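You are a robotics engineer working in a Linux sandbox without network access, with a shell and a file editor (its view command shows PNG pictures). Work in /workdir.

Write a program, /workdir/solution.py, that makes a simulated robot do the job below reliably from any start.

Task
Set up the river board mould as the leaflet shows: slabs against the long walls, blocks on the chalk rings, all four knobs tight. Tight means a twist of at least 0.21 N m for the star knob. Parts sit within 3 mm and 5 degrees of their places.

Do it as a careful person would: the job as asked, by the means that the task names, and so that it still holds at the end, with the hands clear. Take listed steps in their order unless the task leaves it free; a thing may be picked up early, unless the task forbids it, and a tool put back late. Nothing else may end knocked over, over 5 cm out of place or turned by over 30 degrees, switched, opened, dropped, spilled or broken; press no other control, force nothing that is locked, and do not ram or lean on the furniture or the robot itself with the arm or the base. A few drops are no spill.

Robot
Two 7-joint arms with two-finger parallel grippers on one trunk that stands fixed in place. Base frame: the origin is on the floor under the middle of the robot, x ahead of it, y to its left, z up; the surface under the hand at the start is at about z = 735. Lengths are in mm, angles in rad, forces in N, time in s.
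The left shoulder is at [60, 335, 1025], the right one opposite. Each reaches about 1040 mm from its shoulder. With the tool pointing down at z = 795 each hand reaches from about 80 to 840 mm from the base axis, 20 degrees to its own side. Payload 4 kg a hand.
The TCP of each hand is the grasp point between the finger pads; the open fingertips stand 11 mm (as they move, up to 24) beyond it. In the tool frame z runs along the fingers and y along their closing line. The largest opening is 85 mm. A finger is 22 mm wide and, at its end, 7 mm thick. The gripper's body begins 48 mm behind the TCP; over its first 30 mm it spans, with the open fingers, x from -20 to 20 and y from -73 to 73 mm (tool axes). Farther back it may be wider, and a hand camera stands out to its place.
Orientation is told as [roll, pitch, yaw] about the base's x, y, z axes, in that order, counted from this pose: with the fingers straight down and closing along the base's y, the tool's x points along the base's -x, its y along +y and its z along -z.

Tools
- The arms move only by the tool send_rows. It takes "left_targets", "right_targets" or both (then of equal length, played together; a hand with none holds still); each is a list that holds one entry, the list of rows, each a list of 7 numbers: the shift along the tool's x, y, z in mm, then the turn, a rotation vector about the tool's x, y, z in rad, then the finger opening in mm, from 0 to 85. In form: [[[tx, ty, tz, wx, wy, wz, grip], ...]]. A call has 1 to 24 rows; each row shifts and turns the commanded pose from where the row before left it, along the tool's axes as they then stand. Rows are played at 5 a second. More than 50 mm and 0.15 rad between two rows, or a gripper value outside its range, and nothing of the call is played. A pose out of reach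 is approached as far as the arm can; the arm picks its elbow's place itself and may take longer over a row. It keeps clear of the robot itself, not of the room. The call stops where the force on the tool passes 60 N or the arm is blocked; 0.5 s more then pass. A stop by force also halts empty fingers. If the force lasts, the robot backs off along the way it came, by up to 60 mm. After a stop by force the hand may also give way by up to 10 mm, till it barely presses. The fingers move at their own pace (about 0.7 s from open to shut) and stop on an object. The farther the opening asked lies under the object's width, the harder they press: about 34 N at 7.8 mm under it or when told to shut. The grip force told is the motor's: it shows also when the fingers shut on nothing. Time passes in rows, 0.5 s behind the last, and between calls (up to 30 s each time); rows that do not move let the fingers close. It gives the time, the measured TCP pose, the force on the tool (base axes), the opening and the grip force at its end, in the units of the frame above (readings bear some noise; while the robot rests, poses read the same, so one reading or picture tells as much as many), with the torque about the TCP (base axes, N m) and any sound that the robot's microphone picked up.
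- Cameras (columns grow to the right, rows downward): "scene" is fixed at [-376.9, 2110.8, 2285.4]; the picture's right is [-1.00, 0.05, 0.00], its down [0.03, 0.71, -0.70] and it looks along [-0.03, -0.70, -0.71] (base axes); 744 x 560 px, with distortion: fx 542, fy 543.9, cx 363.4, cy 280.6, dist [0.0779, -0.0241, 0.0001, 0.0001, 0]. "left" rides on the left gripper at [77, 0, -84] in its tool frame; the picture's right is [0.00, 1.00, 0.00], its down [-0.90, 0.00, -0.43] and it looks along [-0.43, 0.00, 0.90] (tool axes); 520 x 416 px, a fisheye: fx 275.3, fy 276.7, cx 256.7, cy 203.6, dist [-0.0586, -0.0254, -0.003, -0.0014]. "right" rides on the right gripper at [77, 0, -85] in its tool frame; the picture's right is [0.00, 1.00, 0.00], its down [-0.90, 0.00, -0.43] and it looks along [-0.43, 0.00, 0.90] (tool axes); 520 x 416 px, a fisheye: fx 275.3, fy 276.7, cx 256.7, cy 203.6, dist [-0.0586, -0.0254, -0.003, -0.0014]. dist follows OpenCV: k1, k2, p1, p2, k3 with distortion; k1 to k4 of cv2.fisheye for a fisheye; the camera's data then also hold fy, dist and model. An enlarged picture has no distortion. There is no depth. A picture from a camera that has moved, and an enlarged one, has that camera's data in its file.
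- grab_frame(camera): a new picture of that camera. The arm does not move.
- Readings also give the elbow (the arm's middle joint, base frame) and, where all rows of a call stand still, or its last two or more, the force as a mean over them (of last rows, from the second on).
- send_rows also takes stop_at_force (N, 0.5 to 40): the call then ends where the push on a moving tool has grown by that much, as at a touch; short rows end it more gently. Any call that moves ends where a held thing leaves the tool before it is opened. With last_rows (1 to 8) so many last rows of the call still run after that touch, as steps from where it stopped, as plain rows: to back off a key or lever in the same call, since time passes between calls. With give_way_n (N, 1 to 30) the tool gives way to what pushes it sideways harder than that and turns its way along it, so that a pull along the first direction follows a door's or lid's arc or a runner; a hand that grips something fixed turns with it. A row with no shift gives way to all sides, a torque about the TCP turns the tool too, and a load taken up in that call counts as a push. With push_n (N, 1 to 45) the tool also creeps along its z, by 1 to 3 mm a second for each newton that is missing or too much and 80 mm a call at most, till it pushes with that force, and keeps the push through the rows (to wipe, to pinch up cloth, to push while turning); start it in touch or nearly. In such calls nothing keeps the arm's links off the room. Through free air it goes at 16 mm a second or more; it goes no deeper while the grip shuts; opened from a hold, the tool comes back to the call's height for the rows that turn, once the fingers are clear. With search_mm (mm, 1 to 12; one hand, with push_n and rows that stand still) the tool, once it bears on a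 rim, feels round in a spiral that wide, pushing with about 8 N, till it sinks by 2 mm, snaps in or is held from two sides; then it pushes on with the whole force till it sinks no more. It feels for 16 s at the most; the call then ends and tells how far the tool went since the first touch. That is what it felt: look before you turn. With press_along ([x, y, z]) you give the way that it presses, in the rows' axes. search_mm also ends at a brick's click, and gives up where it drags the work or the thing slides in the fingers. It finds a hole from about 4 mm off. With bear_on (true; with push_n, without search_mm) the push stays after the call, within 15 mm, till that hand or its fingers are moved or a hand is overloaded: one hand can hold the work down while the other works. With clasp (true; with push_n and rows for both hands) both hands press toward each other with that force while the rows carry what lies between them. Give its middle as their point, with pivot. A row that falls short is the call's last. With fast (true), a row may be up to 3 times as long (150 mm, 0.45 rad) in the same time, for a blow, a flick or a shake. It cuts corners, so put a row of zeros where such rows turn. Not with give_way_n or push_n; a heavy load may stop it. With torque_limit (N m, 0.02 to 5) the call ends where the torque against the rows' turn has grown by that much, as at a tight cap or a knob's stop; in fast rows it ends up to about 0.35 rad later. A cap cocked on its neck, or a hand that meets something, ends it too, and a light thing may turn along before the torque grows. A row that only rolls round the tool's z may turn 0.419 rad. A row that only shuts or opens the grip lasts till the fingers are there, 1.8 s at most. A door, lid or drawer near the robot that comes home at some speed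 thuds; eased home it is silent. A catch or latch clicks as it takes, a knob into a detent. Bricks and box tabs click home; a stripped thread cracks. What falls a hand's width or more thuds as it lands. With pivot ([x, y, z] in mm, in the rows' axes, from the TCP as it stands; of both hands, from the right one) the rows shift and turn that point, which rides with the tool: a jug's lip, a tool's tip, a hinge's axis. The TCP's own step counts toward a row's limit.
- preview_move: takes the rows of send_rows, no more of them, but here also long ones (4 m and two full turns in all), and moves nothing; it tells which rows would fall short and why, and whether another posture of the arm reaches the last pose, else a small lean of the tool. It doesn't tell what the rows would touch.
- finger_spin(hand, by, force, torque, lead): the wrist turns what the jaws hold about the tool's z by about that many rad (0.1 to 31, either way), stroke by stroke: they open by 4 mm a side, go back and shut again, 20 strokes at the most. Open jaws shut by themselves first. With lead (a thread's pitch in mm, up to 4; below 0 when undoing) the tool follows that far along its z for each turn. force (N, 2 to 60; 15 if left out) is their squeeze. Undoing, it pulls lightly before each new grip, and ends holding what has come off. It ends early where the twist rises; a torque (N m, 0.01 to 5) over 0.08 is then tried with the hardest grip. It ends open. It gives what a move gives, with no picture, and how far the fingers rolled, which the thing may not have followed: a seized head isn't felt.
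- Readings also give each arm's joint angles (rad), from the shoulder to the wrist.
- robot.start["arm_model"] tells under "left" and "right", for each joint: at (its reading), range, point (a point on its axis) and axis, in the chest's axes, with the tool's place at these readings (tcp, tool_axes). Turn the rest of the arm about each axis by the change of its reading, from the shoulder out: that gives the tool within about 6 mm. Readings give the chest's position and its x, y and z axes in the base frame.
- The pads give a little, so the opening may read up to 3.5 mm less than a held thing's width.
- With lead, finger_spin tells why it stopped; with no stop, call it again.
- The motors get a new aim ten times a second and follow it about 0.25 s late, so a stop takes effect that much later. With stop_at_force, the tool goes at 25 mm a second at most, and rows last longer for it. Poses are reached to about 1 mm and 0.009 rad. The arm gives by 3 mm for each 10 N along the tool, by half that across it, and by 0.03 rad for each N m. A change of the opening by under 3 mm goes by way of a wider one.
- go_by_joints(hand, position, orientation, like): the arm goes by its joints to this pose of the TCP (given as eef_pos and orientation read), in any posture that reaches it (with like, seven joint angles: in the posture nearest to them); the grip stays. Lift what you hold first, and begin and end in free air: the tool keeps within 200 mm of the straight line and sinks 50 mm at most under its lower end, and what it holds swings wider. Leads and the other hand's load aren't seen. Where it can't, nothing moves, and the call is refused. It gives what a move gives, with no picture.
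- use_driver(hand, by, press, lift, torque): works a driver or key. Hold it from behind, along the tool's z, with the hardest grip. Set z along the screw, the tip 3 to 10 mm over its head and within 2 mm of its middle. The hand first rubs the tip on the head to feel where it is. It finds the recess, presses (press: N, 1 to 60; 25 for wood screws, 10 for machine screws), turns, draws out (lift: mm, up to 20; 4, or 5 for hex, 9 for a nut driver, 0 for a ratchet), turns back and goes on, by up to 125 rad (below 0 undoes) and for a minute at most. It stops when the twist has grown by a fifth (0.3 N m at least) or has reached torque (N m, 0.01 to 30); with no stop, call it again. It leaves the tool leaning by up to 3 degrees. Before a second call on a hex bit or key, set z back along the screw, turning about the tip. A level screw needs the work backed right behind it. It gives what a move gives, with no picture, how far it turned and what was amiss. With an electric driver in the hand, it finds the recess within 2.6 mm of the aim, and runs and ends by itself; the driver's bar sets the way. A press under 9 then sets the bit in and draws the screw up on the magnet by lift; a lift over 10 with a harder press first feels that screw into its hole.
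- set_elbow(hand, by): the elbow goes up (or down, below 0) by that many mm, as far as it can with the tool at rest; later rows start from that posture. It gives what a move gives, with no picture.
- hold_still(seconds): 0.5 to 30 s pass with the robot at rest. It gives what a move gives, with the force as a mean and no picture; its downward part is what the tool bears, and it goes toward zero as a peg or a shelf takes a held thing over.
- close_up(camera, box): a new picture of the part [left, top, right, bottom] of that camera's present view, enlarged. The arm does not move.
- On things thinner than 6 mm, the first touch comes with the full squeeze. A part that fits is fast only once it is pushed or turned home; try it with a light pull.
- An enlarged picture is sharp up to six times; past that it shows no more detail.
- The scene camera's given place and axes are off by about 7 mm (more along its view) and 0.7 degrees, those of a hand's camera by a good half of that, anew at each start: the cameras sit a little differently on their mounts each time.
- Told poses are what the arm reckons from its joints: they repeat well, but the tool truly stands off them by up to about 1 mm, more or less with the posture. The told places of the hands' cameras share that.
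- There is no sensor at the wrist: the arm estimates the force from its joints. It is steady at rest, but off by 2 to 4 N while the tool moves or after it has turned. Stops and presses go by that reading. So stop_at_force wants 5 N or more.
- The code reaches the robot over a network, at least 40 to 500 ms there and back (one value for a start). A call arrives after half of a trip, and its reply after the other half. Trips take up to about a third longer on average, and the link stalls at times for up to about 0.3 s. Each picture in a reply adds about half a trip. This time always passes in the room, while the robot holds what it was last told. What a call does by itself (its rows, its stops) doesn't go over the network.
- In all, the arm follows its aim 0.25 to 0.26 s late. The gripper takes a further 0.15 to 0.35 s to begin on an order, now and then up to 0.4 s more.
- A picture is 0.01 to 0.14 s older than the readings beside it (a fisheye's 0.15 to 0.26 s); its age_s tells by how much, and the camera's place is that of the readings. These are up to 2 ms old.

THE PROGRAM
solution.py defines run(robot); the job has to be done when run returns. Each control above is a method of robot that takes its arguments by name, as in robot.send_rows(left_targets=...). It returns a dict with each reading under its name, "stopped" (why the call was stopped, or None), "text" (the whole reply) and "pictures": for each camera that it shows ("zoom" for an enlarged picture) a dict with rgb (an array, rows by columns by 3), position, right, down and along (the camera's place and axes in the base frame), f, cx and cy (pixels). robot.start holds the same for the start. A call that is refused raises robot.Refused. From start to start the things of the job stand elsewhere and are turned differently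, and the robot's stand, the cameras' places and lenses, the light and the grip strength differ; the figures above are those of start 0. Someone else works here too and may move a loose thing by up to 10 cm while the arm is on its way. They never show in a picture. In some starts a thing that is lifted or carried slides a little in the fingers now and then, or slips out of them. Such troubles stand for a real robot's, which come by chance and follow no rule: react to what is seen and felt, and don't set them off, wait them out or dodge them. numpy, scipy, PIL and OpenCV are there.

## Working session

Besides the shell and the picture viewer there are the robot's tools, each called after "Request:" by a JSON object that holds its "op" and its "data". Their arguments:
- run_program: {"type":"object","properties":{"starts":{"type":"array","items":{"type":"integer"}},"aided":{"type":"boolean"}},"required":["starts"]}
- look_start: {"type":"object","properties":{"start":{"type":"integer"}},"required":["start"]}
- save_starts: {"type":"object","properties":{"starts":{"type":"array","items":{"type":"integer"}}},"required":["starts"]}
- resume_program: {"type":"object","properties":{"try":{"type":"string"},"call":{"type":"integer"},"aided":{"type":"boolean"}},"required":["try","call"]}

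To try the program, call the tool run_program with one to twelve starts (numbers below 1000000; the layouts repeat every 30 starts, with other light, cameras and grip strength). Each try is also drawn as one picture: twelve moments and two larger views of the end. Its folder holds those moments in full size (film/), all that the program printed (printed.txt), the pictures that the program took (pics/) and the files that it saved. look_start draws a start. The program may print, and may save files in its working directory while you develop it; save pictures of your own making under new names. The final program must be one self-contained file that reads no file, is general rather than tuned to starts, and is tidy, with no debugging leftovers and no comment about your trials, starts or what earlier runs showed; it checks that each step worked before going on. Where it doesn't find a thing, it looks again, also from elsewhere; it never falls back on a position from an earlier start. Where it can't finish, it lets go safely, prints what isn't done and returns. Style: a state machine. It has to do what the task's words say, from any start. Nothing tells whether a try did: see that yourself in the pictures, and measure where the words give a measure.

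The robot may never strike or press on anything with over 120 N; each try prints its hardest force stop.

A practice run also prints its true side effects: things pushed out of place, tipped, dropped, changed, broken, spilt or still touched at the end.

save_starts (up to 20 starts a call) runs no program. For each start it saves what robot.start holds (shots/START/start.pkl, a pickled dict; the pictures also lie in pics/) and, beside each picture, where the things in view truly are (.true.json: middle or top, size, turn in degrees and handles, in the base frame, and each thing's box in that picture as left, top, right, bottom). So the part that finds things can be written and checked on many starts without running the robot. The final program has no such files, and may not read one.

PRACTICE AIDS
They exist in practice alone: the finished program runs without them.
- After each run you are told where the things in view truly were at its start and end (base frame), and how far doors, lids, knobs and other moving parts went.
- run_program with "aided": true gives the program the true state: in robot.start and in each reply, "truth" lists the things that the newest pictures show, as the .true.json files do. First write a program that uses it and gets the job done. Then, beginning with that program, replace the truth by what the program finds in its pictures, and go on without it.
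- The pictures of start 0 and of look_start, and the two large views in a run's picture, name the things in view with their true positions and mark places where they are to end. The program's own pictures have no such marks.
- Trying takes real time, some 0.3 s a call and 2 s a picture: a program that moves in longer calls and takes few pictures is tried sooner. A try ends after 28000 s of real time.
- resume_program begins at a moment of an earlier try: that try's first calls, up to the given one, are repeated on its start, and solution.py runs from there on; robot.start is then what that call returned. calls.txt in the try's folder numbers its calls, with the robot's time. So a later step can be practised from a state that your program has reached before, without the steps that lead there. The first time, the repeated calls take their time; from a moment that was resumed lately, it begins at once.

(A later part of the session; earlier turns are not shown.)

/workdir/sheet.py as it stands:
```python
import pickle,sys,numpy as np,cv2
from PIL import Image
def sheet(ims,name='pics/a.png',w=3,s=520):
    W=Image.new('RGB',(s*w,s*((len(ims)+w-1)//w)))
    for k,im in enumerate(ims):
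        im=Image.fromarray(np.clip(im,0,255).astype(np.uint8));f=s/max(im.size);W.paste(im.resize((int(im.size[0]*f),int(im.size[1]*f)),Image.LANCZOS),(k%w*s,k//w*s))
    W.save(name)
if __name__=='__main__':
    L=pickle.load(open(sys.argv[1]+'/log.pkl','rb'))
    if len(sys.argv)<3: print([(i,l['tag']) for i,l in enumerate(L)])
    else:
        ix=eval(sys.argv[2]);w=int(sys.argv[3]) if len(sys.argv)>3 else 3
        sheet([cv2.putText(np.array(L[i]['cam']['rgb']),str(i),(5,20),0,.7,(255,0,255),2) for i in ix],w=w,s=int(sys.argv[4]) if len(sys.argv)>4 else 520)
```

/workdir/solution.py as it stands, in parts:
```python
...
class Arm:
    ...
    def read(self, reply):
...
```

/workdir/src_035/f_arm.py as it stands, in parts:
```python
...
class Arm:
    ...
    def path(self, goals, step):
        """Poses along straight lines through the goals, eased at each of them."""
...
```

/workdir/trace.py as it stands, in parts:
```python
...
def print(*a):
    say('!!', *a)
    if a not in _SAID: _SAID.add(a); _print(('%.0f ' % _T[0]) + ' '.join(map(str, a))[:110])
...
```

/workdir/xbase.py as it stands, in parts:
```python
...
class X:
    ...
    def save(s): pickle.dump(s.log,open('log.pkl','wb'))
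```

Request:
{"op": "run_program", "data": {"starts": [220,221,222,223,224,225,226,227,228,229,232]}}

```text
start 220: the program ran to its end; ended at 1472 s after 712 calls; force stops 0; side effects: none; picture: runs/040_start220/film.png
truly, at the start (base frame, mm): long mould wall middle [490.0, 275.0, 773.0], turned 180.0 degrees; short mould wall middle [389.0, 373.0, 773.0], turned 0.0 degrees; live-edge walnut slab middle [510.0, -132.0, 764.0], turned 0.0 degrees; clamp bar middle [426.0, 471.0, 740.0], turned -6.0 degrees; long mould wall middle [510.0, 320.0, 773.0], turned -173.0 degrees; short mould wall middle [551.0, 373.0, 773.0], turned 0.0 degrees; live-edge walnut slab middle [510.0, -212.0, 764.0], turned 0.0 degrees; clamp bar middle [510.0, -281.0, 758.0], turned 0.0 degrees; hold-down block middle [416.0, 187.0, 762.0], turned 143.0 degrees; hold-down block middle [400.0, 142.0, 762.0], turned -90.0 degrees; hold-down block middle [400.0, 84.0, 762.0], turned -90.0 degrees; hold-down block middle [369.0, 8.0, 762.0], turned -148.0 degrees; round spirit level middle [338.0, -49.0, 760.0], turned 25.0 degrees; star knob middle [326.0, 199.0, 763.0], turned -90.0 degrees; star knob middle [338.0, 129.0, 763.0], turned -90.0 degrees; star knob middle [316.0, 45.0, 763.0], turned -176.0 degrees
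truly, at the end (base frame, mm): long mould wall middle [597.0, 97.0, 789.0], turned 90.0 degrees; short mould wall middle [528.0, -12.0, 789.0], turned 0.0 degrees; live-edge walnut slab middle [562.0, 96.0, 780.0], turned 90.0 degrees; clamp bar middle [529.0, 151.0, 814.0], turned 0.0 degrees; long mould wall middle [459.0, 96.0, 789.0], turned -90.0 degrees; short mould wall middle [529.0, 205.0, 789.0], turned 0.0 degrees; live-edge walnut slab middle [491.0, 96.0, 780.0], turned -90.0 degrees; clamp bar middle [528.0, 41.0, 814.0], turned 0.0 degrees; hold-down block middle [569.0, 41.0, 800.0], turned 146.0 degrees; hold-down block middle [486.0, 41.0, 800.0], turned -104.0 degrees; hold-down block middle [486.0, 151.0, 800.0], turned -91.0 degrees; hold-down block middle [570.0, 151.0, 800.0], turned -147.0 degrees; round spirit level middle [527.0, -56.0, 772.0], turned -138.0 degrees; star knob middle [596.0, 41.0, 829.0], turned -111.0 degrees; star knob middle [460.0, 41.0, 829.0], turned -58.0 degrees; star knob middle [460.0, 151.0, 829.0], turned -107.0 degrees
The mould is set up.

start 221: the program ran to its end; ended at 1612 s after 668 calls; force stops 0; side effects: none; picture: runs/040_start221/film.png
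truly, at the start (base frame, mm): long mould wall middle [540.0, 125.0, 773.0], turned -180.0 degrees; short mould wall middle [439.0, 223.0, 773.0], turned 0.0 degrees; live-edge walnut slab middle [560.0, -282.0, 764.0], turned 0.0 degrees; clamp bar middle [402.0, 316.0, 755.0], turned 138.0 degrees; long mould wall middle [564.0, 183.0, 773.0], turned 178.0 degrees; short mould wall middle [601.0, 223.0, 773.0], turned 0.0 degrees; live-edge walnut slab middle [560.0, -362.0, 764.0], turned 0.0 degrees; clamp bar middle [501.0, -491.0, 752.0], turned -128.0 degrees; hold-down block middle [439.0, 47.0, 762.0], turned -178.0 degrees; hold-down block middle [450.0, -8.0, 762.0], turned -90.0 degrees; hold-down block middle [448.0, -48.0, 762.0], turned -9.0 degrees; hold-down block middle [459.0, -115.0, 762.0], turned -83.0 degrees; round spirit level middle [402.0, -290.0, 760.0], turned 58.0 degrees; star knob middle [388.0, 45.0, 763.0], turned -90.0 degrees; star knob middle [336.0, -38.0, 748.0], turned -32.0 degrees; star knob middle [359.0, -180.0, 763.0], turned -160.0 degrees
truly, at the end (base frame, mm): long mould wall middle [511.0, -54.0, 789.0], turned -91.0 degrees; short mould wall middle [579.0, -162.0, 789.0], turned 0.0 degrees; live-edge walnut slab middle [614.0, -54.0, 780.0], turned 90.0 degrees; clamp bar middle [581.0, 0.0, 814.0], turned 179.0 degrees; long mould wall middle [649.0, -55.0, 789.0], turned 89.0 degrees; short mould wall middle [581.0, 53.0, 789.0], turned 0.0 degrees; live-edge walnut slab middle [543.0, -54.0, 780.0], turned -91.0 degrees; clamp bar middle [581.0, -110.0, 814.0], turned 0.0 degrees; hold-down block middle [538.0, 1.0, 800.0], turned -175.0 degrees; hold-down block middle [621.0, -109.0, 800.0], turned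 -137.0 degrees; hold-down block middle [621.0, 1.0, 800.0], turned -28.0 degrees; hold-down block middle [537.0, -110.0, 800.0], turned -81.0 degrees; round spirit level middle [578.0, -207.0, 772.0], turned -155.0 degrees; star knob middle [512.0, 1.0, 829.0], turned -58.0 degrees; star knob middle [648.0, -1.0, 829.0], turned -109.0 degrees; star knob middle [647.0, -111.0, 829.0], turned -1.0 degrees
The mould is set up.

start 222: the program ran to its end; ended at 1648 s after 758 calls; force stops 0; side effects: none; picture: runs/040_start222/film.png
truly, at the start (base frame, mm): long mould wall middle [540.0, 275.0, 773.0], turned -180.0 degrees; short mould wall middle [439.0, 373.0, 773.0], turned 0.0 degrees; live-edge walnut slab middle [560.0, -132.0, 764.0], turned 0.0 degrees; clamp bar middle [560.0, 425.0, 758.0], turned 0.0 degrees; long mould wall middle [540.0, 325.0, 773.0], turned -180.0 degrees; short mould wall middle [601.0, 373.0, 773.0], turned 0.0 degrees; live-edge walnut slab middle [660.0, -235.0, 764.0], turned -3.0 degrees; clamp bar middle [491.0, -352.0, 751.0], turned -102.0 degrees; hold-down block middle [450.0, 200.0, 762.0], turned -90.0 degrees; hold-down block middle [450.0, 142.0, 762.0], turned -90.0 degrees; hold-down block middle [450.0, 84.0, 762.0], turned -90.0 degrees; hold-down block middle [436.0, -28.0, 762.0], turned 125.0 degrees; round spirit level middle [374.0, -67.0, 760.0], turned -40.0 degrees; star knob middle [407.0, 221.0, 763.0], turned -95.0 degrees; star knob middle [372.0, 128.0, 763.0], turned -114.0 degrees; star knob middle [402.0, 69.0, 763.0], turned -140.0 degrees
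truly, at the end (base frame, mm): long mould wall middle [652.0, 96.0, 789.0], turned 90.0 degrees; short mould wall middle [583.0, -13.0, 789.0], turned 0.0 degrees; live-edge walnut slab middle [619.0, 97.0, 780.0], turned 90.0 degrees; clamp bar middle [583.0, 151.0, 814.0], turned 0.0 degrees; long mould wall middle [514.0, 96.0, 789.0], turned -90.0 degrees; short mould wall middle [583.0, 204.0, 789.0], turned 0.0 degrees; live-edge walnut slab middle [546.0, 95.0, 780.0], turned -90.0 degrees; clamp bar middle [583.0, 41.0, 814.0], turned -180.0 degrees; hold-down block middle [541.0, 41.0, 800.0], turned -89.0 degrees; hold-down block middle [625.0, 42.0, 800.0], turned 123.0 degrees; round spirit level middle [582.0, -56.0, 772.0], turned 140.0 degrees; star knob middle [515.0, 41.0, 829.0], turned -106.0 degrees; star knob middle [515.0, 151.0, 829.0], turned -34.0 degrees; star knob middle [651.0, 151.0, 829.0], turned -96.0 degrees; star knob middle [651.0, 41.0, 829.0], turned -53.0 degrees; blue work t-shirt middle [729.0, 601.0, 785.0], its own corners (two of the hem, then the upper outer ends) [[686.0, 503.0, 741.0], [705.0, 535.0, 740.0], [769.0, 505.0, 769.0], [754.0, 505.0, 743.0]], the middle of its top edge [751.0, 660.0, 818.0], 12% lying open
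CARRY: the arm was stopped on its way
GRASP: the fingers did not close on a long wall
RECOVER: the arm was stopped on its way
The mould is set up.

start 223: the program ran to its end; ended at 1372 s after 676 calls; force stops 0; side effects: none; picture: runs/040_start223/film.png
truly, at the start (base frame, mm): long mould wall middle [490.0, 225.0, 773.0], turned -180.0 degrees; short mould wall middle [389.0, 323.0, 773.0], turned 0.0 degrees; live-edge walnut slab middle [510.0, -182.0, 764.0], turned 0.0 degrees; clamp bar middle [420.0, 440.0, 751.0], turned -138.0 degrees; long mould wall middle [490.0, 275.0, 773.0], turned -180.0 degrees; short mould wall middle [551.0, 323.0, 773.0], turned 0.0 degrees; live-edge walnut slab middle [510.0, -262.0, 764.0], turned 0.0 degrees; clamp bar middle [510.0, -331.0, 758.0], turned 0.0 degrees; hold-down block middle [400.0, 150.0, 762.0], turned -90.0 degrees; hold-down block middle [391.0, 86.0, 762.0], turned 9.0 degrees; hold-down block middle [400.0, 34.0, 762.0], turned -90.0 degrees; hold-down block middle [396.0, -93.0, 762.0], turned 41.0 degrees; round spirit level middle [293.0, 36.0, 751.0], turned 18.0 degrees; star knob middle [317.0, 190.0, 763.0], turned -7.0 degrees; star knob middle [345.0, 120.0, 763.0], turned -172.0 degrees; star knob middle [356.0, 4.0, 763.0], turned -172.0 degrees
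truly, at the end (base frame, mm): long mould wall middle [599.0, 45.0, 789.0], turned 90.0 degrees; short mould wall middle [531.0, -64.0, 789.0], turned 0.0 degrees; live-edge walnut slab middle [567.0, 45.0, 780.0], turned 90.0 degrees; clamp bar middle [531.0, 99.0, 814.0], turned 180.0 degrees; long mould wall middle [461.0, 44.0, 789.0], turned -91.0 degrees; short mould wall middle [531.0, 152.0, 789.0], turned 0.0 degrees; live-edge walnut slab middle [494.0, 44.0, 780.0], turned -91.0 degrees; clamp bar middle [530.0, -11.0, 814.0], turned 0.0 degrees; hold-down block middle [489.0, -11.0, 800.0], turned -90.0 degrees; hold-down block middle [573.0, -10.0, 800.0], turned 43.0 degrees; round spirit level middle [529.0, -108.0, 772.0], turned 98.0 degrees; star knob middle [462.0, 100.0, 829.0], turned -154.0 degrees; star knob middle [462.0, -10.0, 829.0], turned -50.0 degrees; blue work t-shirt middle [679.0, 552.0, 785.0], its own corners (two of the hem, then the upper outer ends) [[636.0, 453.0, 741.0], [654.0, 485.0, 740.0], [719.0, 455.0, 769.0], [704.0, 455.0, 743.0]], the middle of its top edge [700.0, 610.0, 818.0], 12% lying open; washing basket middle [685.0, 555.0, 777.0], turned -180.0 degrees; folded blue t-shirt middle [714.0, -524.0, 764.0], turned -89.0 degrees
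The mould is set up.

start 224: the program ran to its end; ended at 1438 s after 688 calls; force stops 0; side effects: none; picture: runs/040_start224/film.png
truly, at the start (base frame, mm): long mould wall middle [540.0, 175.0, 773.0], turned -180.0 degrees; short mould wall middle [439.0, 273.0, 773.0], turned 0.0 degrees; live-edge walnut slab middle [560.0, -232.0, 764.0], turned 0.0 degrees; clamp bar middle [515.0, 381.0, 753.0], turned 88.0 degrees; long mould wall middle [540.0, 225.0, 773.0], turned -180.0 degrees; short mould wall middle [620.0, 333.0, 773.0], turned -13.0 degrees; live-edge walnut slab middle [560.0, -312.0, 764.0], turned 0.0 degrees; clamp bar middle [515.0, -455.0, 751.0], turned 90.0 degrees; hold-down block middle [450.0, 100.0, 762.0], turned -90.0 degrees; hold-down block middle [450.0, 42.0, 762.0], turned -90.0 degrees; hold-down block middle [457.0, -26.0, 762.0], turned -38.0 degrees; hold-down block middle [460.0, -89.0, 762.0], turned 145.0 degrees; round spirit level middle [393.0, -198.0, 760.0], turned 72.0 degrees; star knob middle [378.0, 122.0, 763.0], turned -73.0 degrees; star knob middle [388.0, 29.0, 763.0], turned -90.0 degrees; star knob middle [402.0, -31.0, 763.0], turned -133.0 degrees
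truly, at the end (base frame, mm): long mould wall middle [649.0, -3.0, 789.0], turned 89.0 degrees; short mould wall middle [581.0, 105.0, 789.0], turned 0.0 degrees; live-edge walnut slab middle [543.0, -2.0, 780.0], turned -91.0 degrees; clamp bar middle [582.0, 52.0, 814.0], turned 179.0 degrees; long mould wall middle [511.0, -3.0, 789.0], turned -91.0 degrees; short mould wall middle [579.0, -111.0, 789.0], turned 0.0 degrees; live-edge walnut slab middle [617.0, -2.0, 780.0], turned 89.0 degrees; clamp bar middle [579.0, -57.0, 814.0], turned 180.0 degrees; hold-down block middle [624.0, 53.0, 800.0], turned -97.0 degrees; hold-down block middle [622.0, -58.0, 800.0], turned -97.0 degrees; hold-down block middle [538.0, -56.0, 800.0], turned -38.0 degrees; hold-down block middle [539.0, 54.0, 800.0], turned 144.0 degrees; round spirit level middle [577.0, -155.0, 772.0], turned -121.0 degrees; star knob middle [512.0, -57.0, 829.0], turned -61.0 degrees; star knob middle [649.0, 51.0, 829.0], turned -47.0 degrees; star knob middle [513.0, 53.0, 829.0], turned -58.0 degrees
The mould is set up.

start 225: the program ran to its end; ended at 1602 s after 804 calls; force stops 0; side effects: none; picture: runs/040_start225/film.png
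truly, at the start (base frame, mm): long mould wall middle [540.0, 275.0, 773.0], turned -180.0 degrees; short mould wall middle [439.0, 373.0, 773.0], turned 0.0 degrees; live-edge walnut slab middle [560.0, -132.0, 764.0], turned 0.0 degrees; clamp bar middle [560.0, 425.0, 758.0], turned 0.0 degrees; long mould wall middle [540.0, 325.0, 773.0], turned -180.0 degrees; short mould wall middle [601.0, 373.0, 773.0], turned 0.0 degrees; live-edge walnut slab middle [560.0, -212.0, 764.0], turned 0.0 degrees; clamp bar middle [537.0, -281.0, 758.0], turned 180.0 degrees; hold-down block middle [452.0, 235.0, 762.0], turned 162.0 degrees; hold-down block middle [450.0, 142.0, 762.0], turned -90.0 degrees; hold-down block middle [450.0, 84.0, 762.0], turned -90.0 degrees; hold-down block middle [450.0, 26.0, 762.0], turned -90.0 degrees; round spirit level middle [419.0, -79.0, 760.0], turned -53.0 degrees; star knob middle [388.0, 195.0, 763.0], turned -90.0 degrees; star knob middle [388.0, 129.0, 763.0], turned -90.0 degrees; star knob middle [397.0, 77.0, 763.0], turned -2.0 degrees
truly, at the end (base frame, mm): long mould wall middle [511.0, 94.0, 789.0], turned -90.0 degrees; short mould wall middle [579.0, -14.0, 789.0], turned 0.0 degrees; live-edge walnut slab middle [543.0, 94.0, 780.0], turned -90.0 degrees; clamp bar middle [581.0, 149.0, 814.0], turned 0.0 degrees; long mould wall middle [649.0, 95.0, 789.0], turned 90.0 degrees; short mould wall middle [579.0, 202.0, 789.0], turned 0.0 degrees; live-edge walnut slab middle [617.0, 93.0, 780.0], turned 90.0 degrees; clamp bar middle [580.0, 39.0, 814.0], turned 180.0 degrees; hold-down block middle [623.0, 39.0, 800.0], turned 163.0 degrees; hold-down block middle [538.0, 39.0, 800.0], turned -77.0 degrees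; hold-down block middle [538.0, 149.0, 800.0], turned -88.0 degrees; hold-down block middle [623.0, 148.0, 800.0], turned -91.0 degrees; round spirit level middle [580.0, -58.0, 772.0], turned 144.0 degrees; star knob middle [648.0, 39.0, 829.0], turned -112.0 degrees; star knob middle [512.0, 149.0, 829.0], turned 12.0 degrees; star knob middle [512.0, 39.0, 829.0], turned 0.0 degrees
CARRY: the arm was stopped on its way
CARRY: the arm was stopped on its way
ALIGN: the slab cannot be put down as it is held
ALIGN: the slab cannot be put down as it is held
The mould is set up.

start 226: the program ran to its end; ended at 1336 s after 678 calls; force stops 0; side effects: none; picture: runs/040_start226/film.png
truly, at the start (base frame, mm): long mould wall middle [540.0, 125.0, 773.0], turned -180.0 degrees; short mould wall middle [439.0, 223.0, 773.0], turned 0.0 degrees; live-edge walnut slab middle [560.0, -282.0, 764.0], turned 0.0 degrees; clamp bar middle [560.0, 275.0, 758.0], turned 0.0 degrees; long mould wall middle [540.0, 175.0, 773.0], turned -180.0 degrees; short mould wall middle [601.0, 223.0, 773.0], turned 0.0 degrees; live-edge walnut slab middle [560.0, -362.0, 764.0], turned 0.0 degrees; clamp bar middle [560.0, -431.0, 758.0], turned 0.0 degrees; hold-down block middle [450.0, 50.0, 762.0], turned -90.0 degrees; hold-down block middle [461.0, -20.0, 762.0], turned 99.0 degrees; hold-down block middle [447.0, -121.0, 762.0], turned 167.0 degrees; hold-down block middle [425.0, -239.0, 762.0], turned 50.0 degrees; round spirit level middle [421.0, -190.0, 760.0], turned -94.0 degrees; star knob middle [398.0, 30.0, 763.0], turned 113.0 degrees; star knob middle [388.0, -21.0, 763.0], turned -90.0 degrees; star knob middle [369.0, -153.0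, 763.0], turned 168.0 degrees
truly, at the end (base frame, mm): long mould wall middle [649.0, -54.0, 789.0], turned 90.0 degrees; short mould wall middle [580.0, -162.0, 789.0], turned 0.0 degrees; live-edge walnut slab middle [617.0, -54.0, 780.0], turned 90.0 degrees; clamp bar middle [581.0, 1.0, 814.0], turned 0.0 degrees; long mould wall middle [511.0, -54.0, 789.0], turned -90.0 degrees; short mould wall middle [581.0, 54.0, 789.0], turned 0.0 degrees; live-edge walnut slab middle [544.0, -55.0, 780.0], turned -90.0 degrees; clamp bar middle [581.0, -109.0, 814.0], turned 0.0 degrees; hold-down block middle [623.0, -109.0, 800.0], turned -91.0 degrees; hold-down block middle [538.0, -110.0, 800.0], turned 100.0 degrees; hold-down block middle [539.0, 1.0, 800.0], turned 166.0 degrees; hold-down block middle [623.0, 1.0, 800.0], turned 101.0 degrees; round spirit level middle [581.0, -206.0, 772.0], turned 69.0 degrees; star knob middle [512.0, 1.0, 829.0], turned 114.0 degrees; star knob middle [648.0, -109.0, 829.0], turned -67.0 degrees; star knob middle [512.0, -109.0, 829.0], turned 163.0 degrees
The mould is set up.

start 227: the program ran to its end; ended at 2651 s after 1201 calls; force stops 0; side effects: none; picture: runs/040_start227/film.png
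truly, at the start (base frame, mm): long mould wall middle [640.0, 125.0, 773.0], turned -180.0 degrees; short mould wall middle [539.0, 223.0, 773.0], turned 0.0 degrees; live-edge walnut slab middle [660.0, -282.0, 764.0], turned 0.0 degrees; clamp bar middle [538.0, 317.0, 754.0], turned 142.0 degrees; long mould wall middle [640.0, 175.0, 773.0], turned -180.0 degrees; short mould wall middle [701.0, 223.0, 773.0], turned 0.0 degrees; live-edge walnut slab middle [660.0, -362.0, 764.0], turned 0.0 degrees; clamp bar middle [660.0, -431.0, 758.0], turned 0.0 degrees; hold-down block middle [524.0, 57.0, 762.0], turned -69.0 degrees; hold-down block middle [550.0, -8.0, 762.0], turned -90.0 degrees; hold-down block middle [523.0, -80.0, 762.0], turned 65.0 degrees; hold-down block middle [550.0, -124.0, 762.0], turned -90.0 degrees; round spirit level middle [499.0, -302.0, 760.0], turned -113.0 degrees; star knob middle [457.0, 51.0, 763.0], turned -100.0 degrees; star knob middle [488.0, -21.0, 763.0], turned -90.0 degrees; star knob middle [433.0, -129.0, 749.0], turned -103.0 degrees
truly, at the end (base frame, mm): long mould wall middle [750.0, -54.0, 789.0], turned 90.0 degrees; short mould wall middle [681.0, 54.0, 789.0], turned 1.0 degrees; live-edge walnut slab middle [644.0, -55.0, 780.0], turned -90.0 degrees; clamp bar middle [681.0, 0.0, 814.0], turned 0.0 degrees; long mould wall middle [612.0, -55.0, 789.0], turned -90.0 degrees; short mould wall middle [682.0, -163.0, 789.0], turned -180.0 degrees; live-edge walnut slab middle [718.0, -55.0, 780.0], turned 90.0 degrees; clamp bar middle [682.0, -110.0, 814.0], turned 0.0 degrees; hold-down block middle [724.0, -110.0, 800.0], turned -76.0 degrees; hold-down block middle [640.0, -110.0, 800.0], turned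 -92.0 degrees; hold-down block middle [722.0, 0.0, 800.0], turned 80.0 degrees; hold-down block middle [639.0, 0.0, 800.0], turned -90.0 degrees; round spirit level middle [681.0, -208.0, 772.0], turned 58.0 degrees; star knob middle [613.0, 0.0, 829.0], turned 7.0 degrees; star knob middle [749.0, -110.0, 829.0], turned -144.0 degrees; star knob middle [749.0, 0.0, 829.0], turned -25.0 degrees
CARRY: the arm was stopped on its way
GRASP: the fingers did not close on a knob
The mould is set up.

start 228: the program ran to its end; ended at 1538 s after 662 calls; force stops 0; side effects: none; picture: runs/040_start228/film.png
truly, at the start (base frame, mm): long mould wall middle [583.0, 192.0, 773.0], turned 178.0 degrees; short mould wall middle [489.0, 273.0, 773.0], turned 0.0 degrees; live-edge walnut slab middle [610.0, -232.0, 764.0], turned 0.0 degrees; clamp bar middle [495.0, 358.0, 756.0], turned -144.0 degrees; long mould wall middle [590.0, 225.0, 773.0], turned -180.0 degrees; short mould wall middle [651.0, 273.0, 773.0], turned 0.0 degrees; live-edge walnut slab middle [610.0, -312.0, 764.0], turned 0.0 degrees; clamp bar middle [584.0, -445.0, 752.0], turned -93.0 degrees; hold-down block middle [469.0, 148.0, 762.0], turned 148.0 degrees; hold-down block middle [500.0, 42.0, 762.0], turned -90.0 degrees; hold-down block middle [500.0, -16.0, 762.0], turned -90.0 degrees; hold-down block middle [500.0, -74.0, 762.0], turned -90.0 degrees; round spirit level middle [460.0, -282.0, 760.0], turned -62.0 degrees; star knob middle [407.0, 88.0, 763.0], turned 145.0 degrees; star knob middle [441.0, 3.0, 763.0], turned 64.0 degrees; star knob middle [406.0, -51.0, 763.0], turned -149.0 degrees
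truly, at the end (base frame, mm): long mould wall middle [701.0, -5.0, 789.0], turned 89.0 degrees; short mould wall middle [632.0, -113.0, 789.0], turned 0.0 degrees; live-edge walnut slab middle [595.0, -3.0, 780.0], turned -91.0 degrees; clamp bar middle [633.0, 51.0, 814.0], turned 179.0 degrees; long mould wall middle [563.0, -4.0, 789.0], turned -91.0 degrees; short mould wall middle [634.0, 104.0, 789.0], turned 0.0 degrees; live-edge walnut slab middle [667.0, -4.0, 780.0], turned 89.0 degrees; clamp bar middle [631.0, -59.0, 814.0], turned 179.0 degrees; hold-down block middle [674.0, 51.0, 800.0], turned -123.0 degrees; hold-down block middle [673.0, -58.0, 800.0], turned -89.0 degrees; hold-down block middle [589.0, -57.0, 800.0], turned -94.0 degrees; hold-down block middle [591.0, 52.0, 800.0], turned -93.0 degrees; round spirit level middle [629.0, -156.0, 772.0], turned 110.0 degrees; star knob middle [563.0, -58.0, 829.0], turned 119.0 degrees; star knob middle [565.0, 52.0, 829.0], turned 125.0 degrees; star knob middle [699.0, -60.0, 829.0], turned -131.0 degrees
The mould is set up.

start 229: the program ran to its end; ended at 1391 s after 683 calls; force stops 0; side effects: none; picture: runs/040_start229/film.png
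truly, at the start (base frame, mm): long mould wall middle [490.0, 175.0, 773.0], turned 180.0 degrees; short mould wall middle [443.0, 315.0, 773.0], turned -107.0 degrees; live-edge walnut slab middle [510.0, -232.0, 764.0], turned 0.0 degrees; clamp bar middle [625.0, 330.0, 758.0], turned -165.0 degrees; long mould wall middle [490.0, 225.0, 773.0], turned 180.0 degrees; short mould wall middle [551.0, 273.0, 773.0], turned 0.0 degrees; live-edge walnut slab middle [562.0, -326.0, 764.0], turned 179.0 degrees; clamp bar middle [412.0, -388.0, 758.0], turned 173.0 degrees; hold-down block middle [395.0, 86.0, 762.0], turned 34.0 degrees; hold-down block middle [400.0, 42.0, 762.0], turned -90.0 degrees; hold-down block middle [398.0, 4.0, 762.0], turned 80.0 degrees; hold-down block middle [400.0, -74.0, 762.0], turned -90.0 degrees; round spirit level middle [287.0, -228.0, 751.0], turned 86.0 degrees; star knob middle [334.0, 146.0, 763.0], turned -175.0 degrees; star knob middle [323.0, 45.0, 763.0], turned 66.0 degrees; star knob middle [338.0, -37.0, 763.0], turned -90.0 degrees
truly, at the end (base frame, mm): long mould wall middle [599.0, -4.0, 789.0], turned 90.0 degrees; short mould wall middle [532.0, 103.0, 789.0], turned 0.0 degrees; live-edge walnut slab middle [494.0, -4.0, 780.0], turned -91.0 degrees; clamp bar middle [530.0, 50.0, 814.0], turned 179.0 degrees; long mould wall middle [462.0, -5.0, 789.0], turned -91.0 degrees; short mould wall middle [531.0, -113.0, 789.0], turned 0.0 degrees; live-edge walnut slab middle [565.0, -4.0, 780.0], turned 90.0 degrees; clamp bar middle [531.0, -59.0, 814.0], turned 180.0 degrees; hold-down block middle [571.0, -59.0, 800.0], turned -47.0 degrees; hold-down block middle [489.0, -58.0, 800.0], turned -92.0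 degrees; round spirit level middle [529.0, -156.0, 772.0], turned -94.0 degrees; star knob middle [598.0, -59.0, 829.0], turned -176.0 degrees; star knob middle [463.0, 51.0, 829.0], turned 109.0 degrees; star knob middle [462.0, -59.0, 829.0], turned -78.0 degrees; star knob middle [599.0, 51.0, 829.0], turned 135.0 degrees; blue work t-shirt middle [679.0, 501.0, 785.0], its own corners (two of the hem, then the upper outer ends) [[636.0, 403.0, 741.0], [655.0, 435.0, 740.0], [719.0, 405.0, 769.0], [704.0, 405.0, 743.0]], the middle of its top edge [701.0, 560.0, 818.0], 12% lying open
GRASP: a finger met something beside a slab
The mould is set up.

start 232: the program ran to its end; ended at 1601 s after 727 calls; force stops 0; side effects: none; picture: runs/040_start232/film.png
truly, at the start (base frame, mm): long mould wall middle [490.0, 175.0, 773.0], turned -180.0 degrees; short mould wall middle [389.0, 273.0, 773.0], turned 0.0 degrees; live-edge walnut slab middle [510.0, -232.0, 764.0], turned 0.0 degrees; clamp bar middle [510.0, 325.0, 758.0], turned 0.0 degrees; long mould wall middle [490.0, 225.0, 773.0], turned -180.0 degrees; short mould wall middle [551.0, 273.0, 773.0], turned 0.0 degrees; live-edge walnut slab middle [510.0, -312.0, 764.0], turned 0.0 degrees; clamp bar middle [510.0, -381.0, 758.0], turned 0.0 degrees; hold-down block middle [400.0, 100.0, 762.0], turned -90.0 degrees; hold-down block middle [400.0, 42.0, 762.0], turned -90.0 degrees; hold-down block middle [396.0, -83.0, 762.0], turned 69.0 degrees; hold-down block middle [383.0, -189.0, 762.0], turned -104.0 degrees; round spirit level middle [360.0, -284.0, 760.0], turned 85.0 degrees; star knob middle [338.0, 95.0, 763.0], turned -90.0 degrees; star knob middle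 [290.0, -36.0, 749.0], turned 136.0 degrees; star knob middle [310.0, -87.0, 763.0], turned -34.0 degrees
truly, at the end (base frame, mm): long mould wall middle [598.0, -4.0, 789.0], turned 90.0 degrees; short mould wall middle [528.0, -113.0, 789.0], turned 1.0 degrees; live-edge walnut slab middle [493.0, -4.0, 780.0], turned -91.0 degrees; clamp bar middle [529.0, 50.0, 814.0], turned 0.0 degrees; long mould wall middle [460.0, -5.0, 789.0], turned -91.0 degrees; short mould wall middle [530.0, 104.0, 789.0], turned 0.0 degrees; live-edge walnut slab middle [566.0, -4.0, 780.0], turned 90.0 degrees; clamp bar middle [529.0, -59.0, 814.0], turned 0.0 degrees; hold-down block middle [488.0, -60.0, 800.0], turned -92.0 degrees; hold-down block middle [488.0, 52.0, 800.0], turned -96.0 degrees; hold-down block middle [572.0, 51.0, 800.0], turned 69.0 degrees; hold-down block middle [571.0, -59.0, 800.0], turned 163.0 degrees; round spirit level middle [528.0, -157.0, 772.0], turned -100.0 degrees; star knob middle [461.0, 51.0, 829.0], turned -43.0 degrees; star knob middle [596.0, -60.0, 829.0], turned -57.0 degrees; star knob middle [461.0, -59.0, 829.0], turned 63.0 degrees
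The mould is set up.
```

```bash
cd /workdir && cmp solution.py final_040.py 2>&1 || cmp solution.py src/final_040.py; wc -l solution.py; python -c "import ast;ast.parse(open('solution.py').read());print('parses')"; grep -n -i -E "open\(|pickle|truth|imwrite|\.save\(|start ?[0-9]+|trial" solution.py | head -20; ls runs | grep '^040'; ls runs/040_start227
```

```text
2420 solution.py
parses
1332:    def is_open(self, place):
1343:        if not self.is_open(pose[:3, 3]) or (points[:, 2] + sunk < self.floors(points, *without)).mean() >= 0.02:
1407:            places = spaced([guess for guess in tumbled_guesses(kind, chart, self.parts) if self.is_open(guess[:3, 3])])
040_start220
040_start221
040_start222
040_start223
040_start224
040_start225
040_start226
040_start227
040_start228
040_start229
040_start232
calls.txt
film
film.png
pics
printed.txt
solution.py
```

```bash
cd /workdir && for d in runs/040_*; do echo "== $d"; cat $d/printed.txt | tail -15; done
```

```text
== runs/040_start220
The mould is set up.
== runs/040_start221
The mould is set up.
== runs/040_start222
CARRY: the arm was stopped on its way
GRASP: the fingers did not close on a long wall
RECOVER: the arm was stopped on its way
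The mould is set up.
== runs/040_start223
The mould is set up.
== runs/040_start224
The mould is set up.
== runs/040_start225
CARRY: the arm was stopped on its way
CARRY: the arm was stopped on its way
ALIGN: the slab cannot be put down as it is held
ALIGN: the slab cannot be put down as it is held
The mould is set up.
== runs/040_start226
The mould is set up.
== runs/040_start227
CARRY: the arm was stopped on its way
GRASP: the fingers did not close on a knob
The mould is set up.
== runs/040_start228
The mould is set up.
== runs/040_start229
GRASP: a finger met something beside a slab
The mould is set up.
== runs/040_start232
The mould is set up.
```

View /workdir/runs/040_start227/film.png

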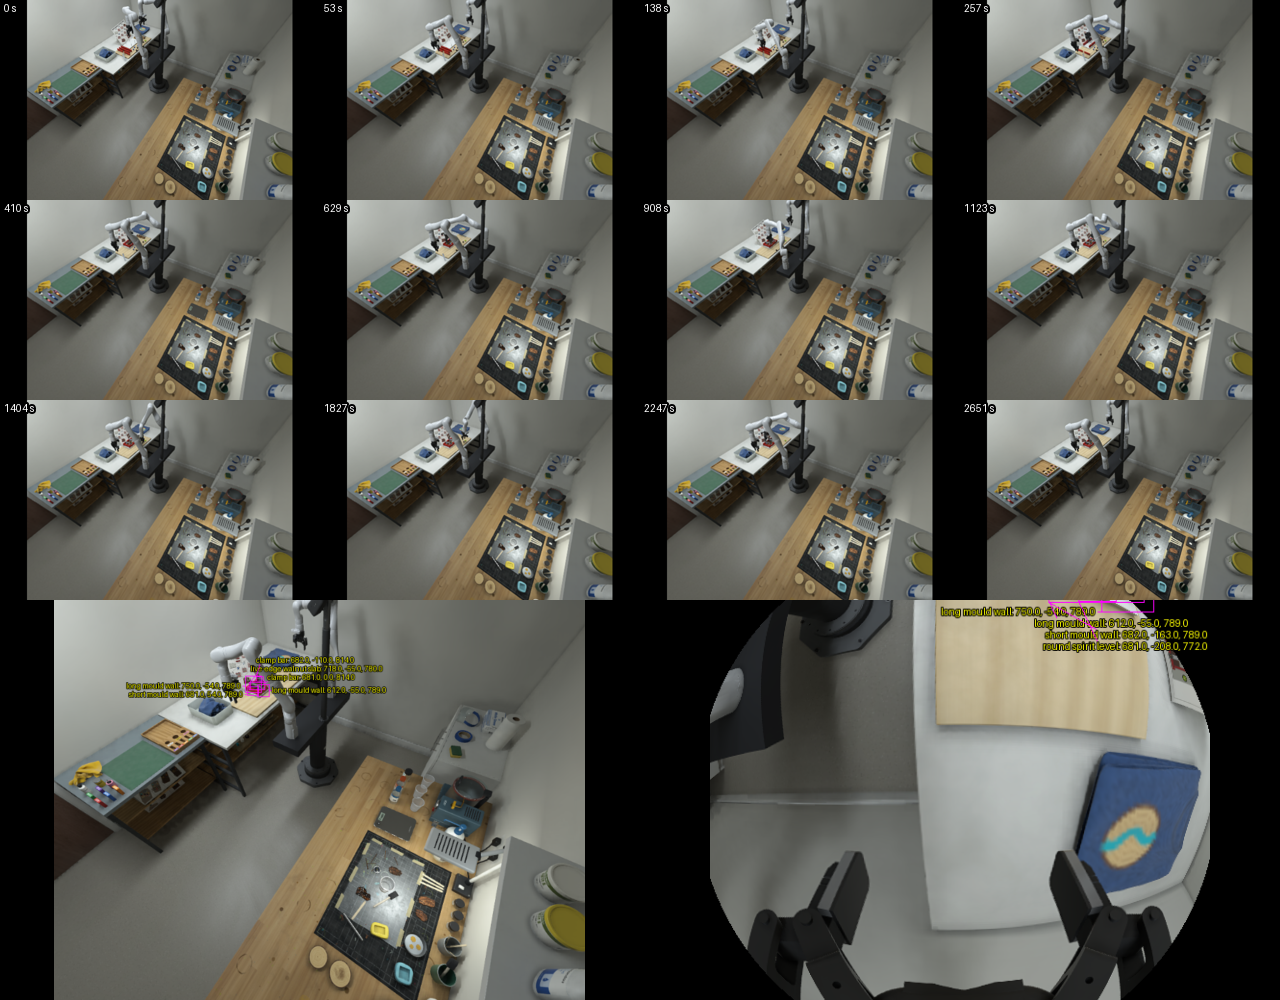

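```bash
cd /workdir && cmp solution.py runs/040_start227/solution.py && echo same; head -30 solution.py
```

```text
same
"""Set up the river board mould as its leaflet shows.

The steps, in the leaflet's order: long walls over the studs, short walls into their grooves, slabs against the long
walls, blocks on the chalk rings, clamp bars, four knobs done up tight, and the spirit level into its recess.

The hand cameras are first calibrated on the mould's plate. Parts are found by their colour and measured by fitting
models of their edges: as they lie, again in the fingers, and once more after they are let go. A step that fails leads
to a recovery, which goes on from what is seen and felt. The state machine is the class Job at the end of this file.

Lengths are in mm, forces in N and angles in degrees, unless they are rotation vectors. A pose is a 4 x 4 matrix.
"""

import collections
import enum
import functools
import itertools
import math
import operator

import cv2
import numpy as np
from scipy.linalg import block_diag
from scipy.spatial import cKDTree
from scipy.spatial.transform import Rotation


# ---------------------------------------------------------------- rigid frames

EX, EY, EZ = np.eye(3)
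TOOL_DOWN = np.diag([-1.0, 1.0, -1.0])
```

```bash
cd /workdir && python - <<'E'
import glob,os
from PIL import Image, ImageDraw
tiles=[]
for d in sorted(glob.glob('runs/040_*')):
    ps=sorted([p for p in glob.glob(d+'/pics/*.png') if 'scene' not in p], key=lambda p:(int(os.path.basename(p).split('_')[0]),p))
    print(d,[os.path.basename(p) for p in ps[-6:]])
E
cat pp.py 2>/dev/null || cat src/pp.py; tail -12 runs/040_start227/calls.txt | cut -c1-200
```

```text
runs/040_start220 ['749_left.png', '750_zoom.png', '759_zoom.png', '761_left.png', '763_left.png', '765_left.png']
runs/040_start221 ['709_right.png', '710_zoom.png', '717_zoom.png', '720_right.png', '723_right.png', '725_right.png']
runs/040_start222 ['797_left.png', '798_zoom.png', '805_zoom.png', '807_left.png', '809_left.png', '811_left.png']
runs/040_start223 ['713_right.png', '714_zoom.png', '721_zoom.png', '724_right.png', '726_right.png', '728_right.png']
runs/040_start224 ['729_right.png', '730_zoom.png', '737_zoom.png', '740_right.png', '742_right.png', '744_right.png']
runs/040_start225 ['844_left.png', '845_zoom.png', '852_zoom.png', '854_left.png', '857_left.png', '859_left.png']
runs/040_start226 ['713_right.png', '714_zoom.png', '721_zoom.png', '725_right.png', '727_right.png', '729_right.png']
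runs/040_start227 ['1252_right.png', '1253_zoom.png', '1260_zoom.png', '1264_right.png', '1266_right.png', '1268_right.png']
runs/040_start228 ['702_right.png', '703_zoom.png', '710_zoom.png', '713_right.png', '715_right.png', '718_right.png']
runs/040_start229 ['720_left.png', '721_zoom.png', '729_zoom.png', '731_left.png', '734_left.png', '736_left.png']
runs/040_start232 ['770_right.png', '771_zoom.png', '778_zoom.png', '781_right.png', '783_right.png', '785_right.png']
import sys,glob,cv2,numpy as np
from PIL import Image
from sheet import sheet
run=sys.argv[1];ims=[]
for n in eval(sys.argv[2]):
    f=glob.glob(f'runs/{run}/pics/{n:03d}_*.png')[0];ims.append(cv2.putText(np.array(Image.open(f).convert('RGB')),str(n),(5,25),0,.9,(255,0,255),2))
sheet(ims,w=int(sys.argv[3]),s=int(sys.argv[4]))
1190 2618.9 s send_rows
1191 2621.3 s send_rows
1192 2621.6 s close_up
1193 2628.0 s send_rows
1194 2631.2 s send_rows
1195 2631.5 s grab_frame
1196 2637.1 s send_rows
1197 2637.4 s grab_frame
1198 2643.0 s send_rows
1199 2643.3 s grab_frame
1200 2649.3 s send_rows
1201 2651.3 s send_rows
```

```bash
cd /workdir && python - <<'E'
import glob,os
from PIL import Image, ImageDraw
tiles=[]
for d in sorted(glob.glob('runs/040_*')):
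    ps=sorted([p for p in glob.glob(d+'/pics/*.png') if 'scene' not in p], key=lambda p:(int(os.path.basename(p).split('_')[0]),p))
    im=Image.open(ps[-2]).convert('RGB'); ImageDraw.Draw(im).text((6,6),d[-3:],fill=(255,0,255)); tiles.append(im)
W,H=tiles[0].size
s=Image.new('RGB',(4*W,3*H))
for i,t in enumerate(tiles): s.paste(t,((i%4)*W,(i//4)*H))
os.makedirs('pics',exist_ok=True); s.save('pics/end_040.png')
E
```

```text
(no output)
```

View /workdir/pics/end_040.png

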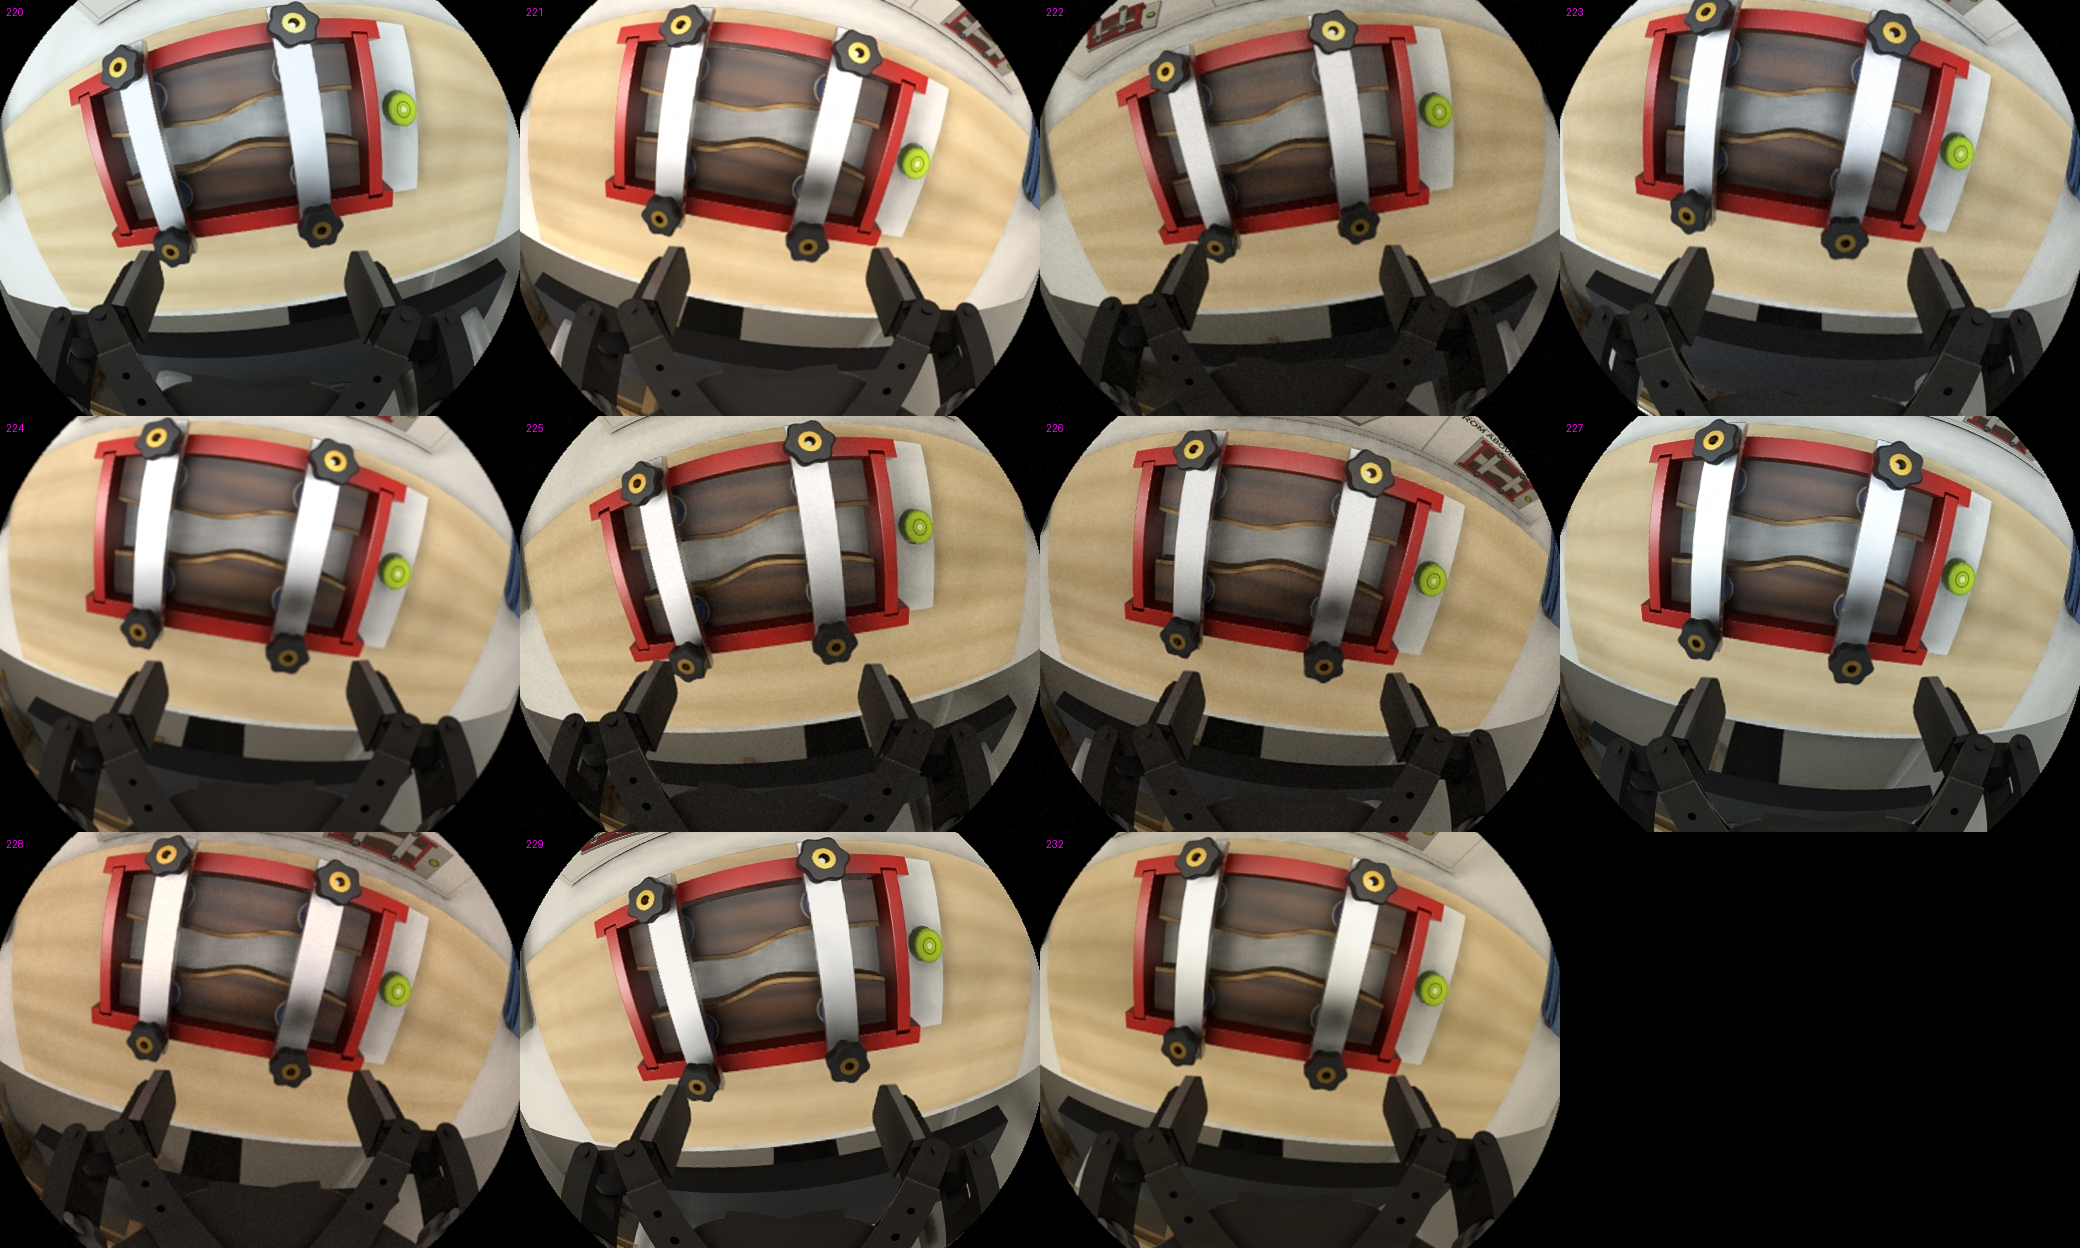

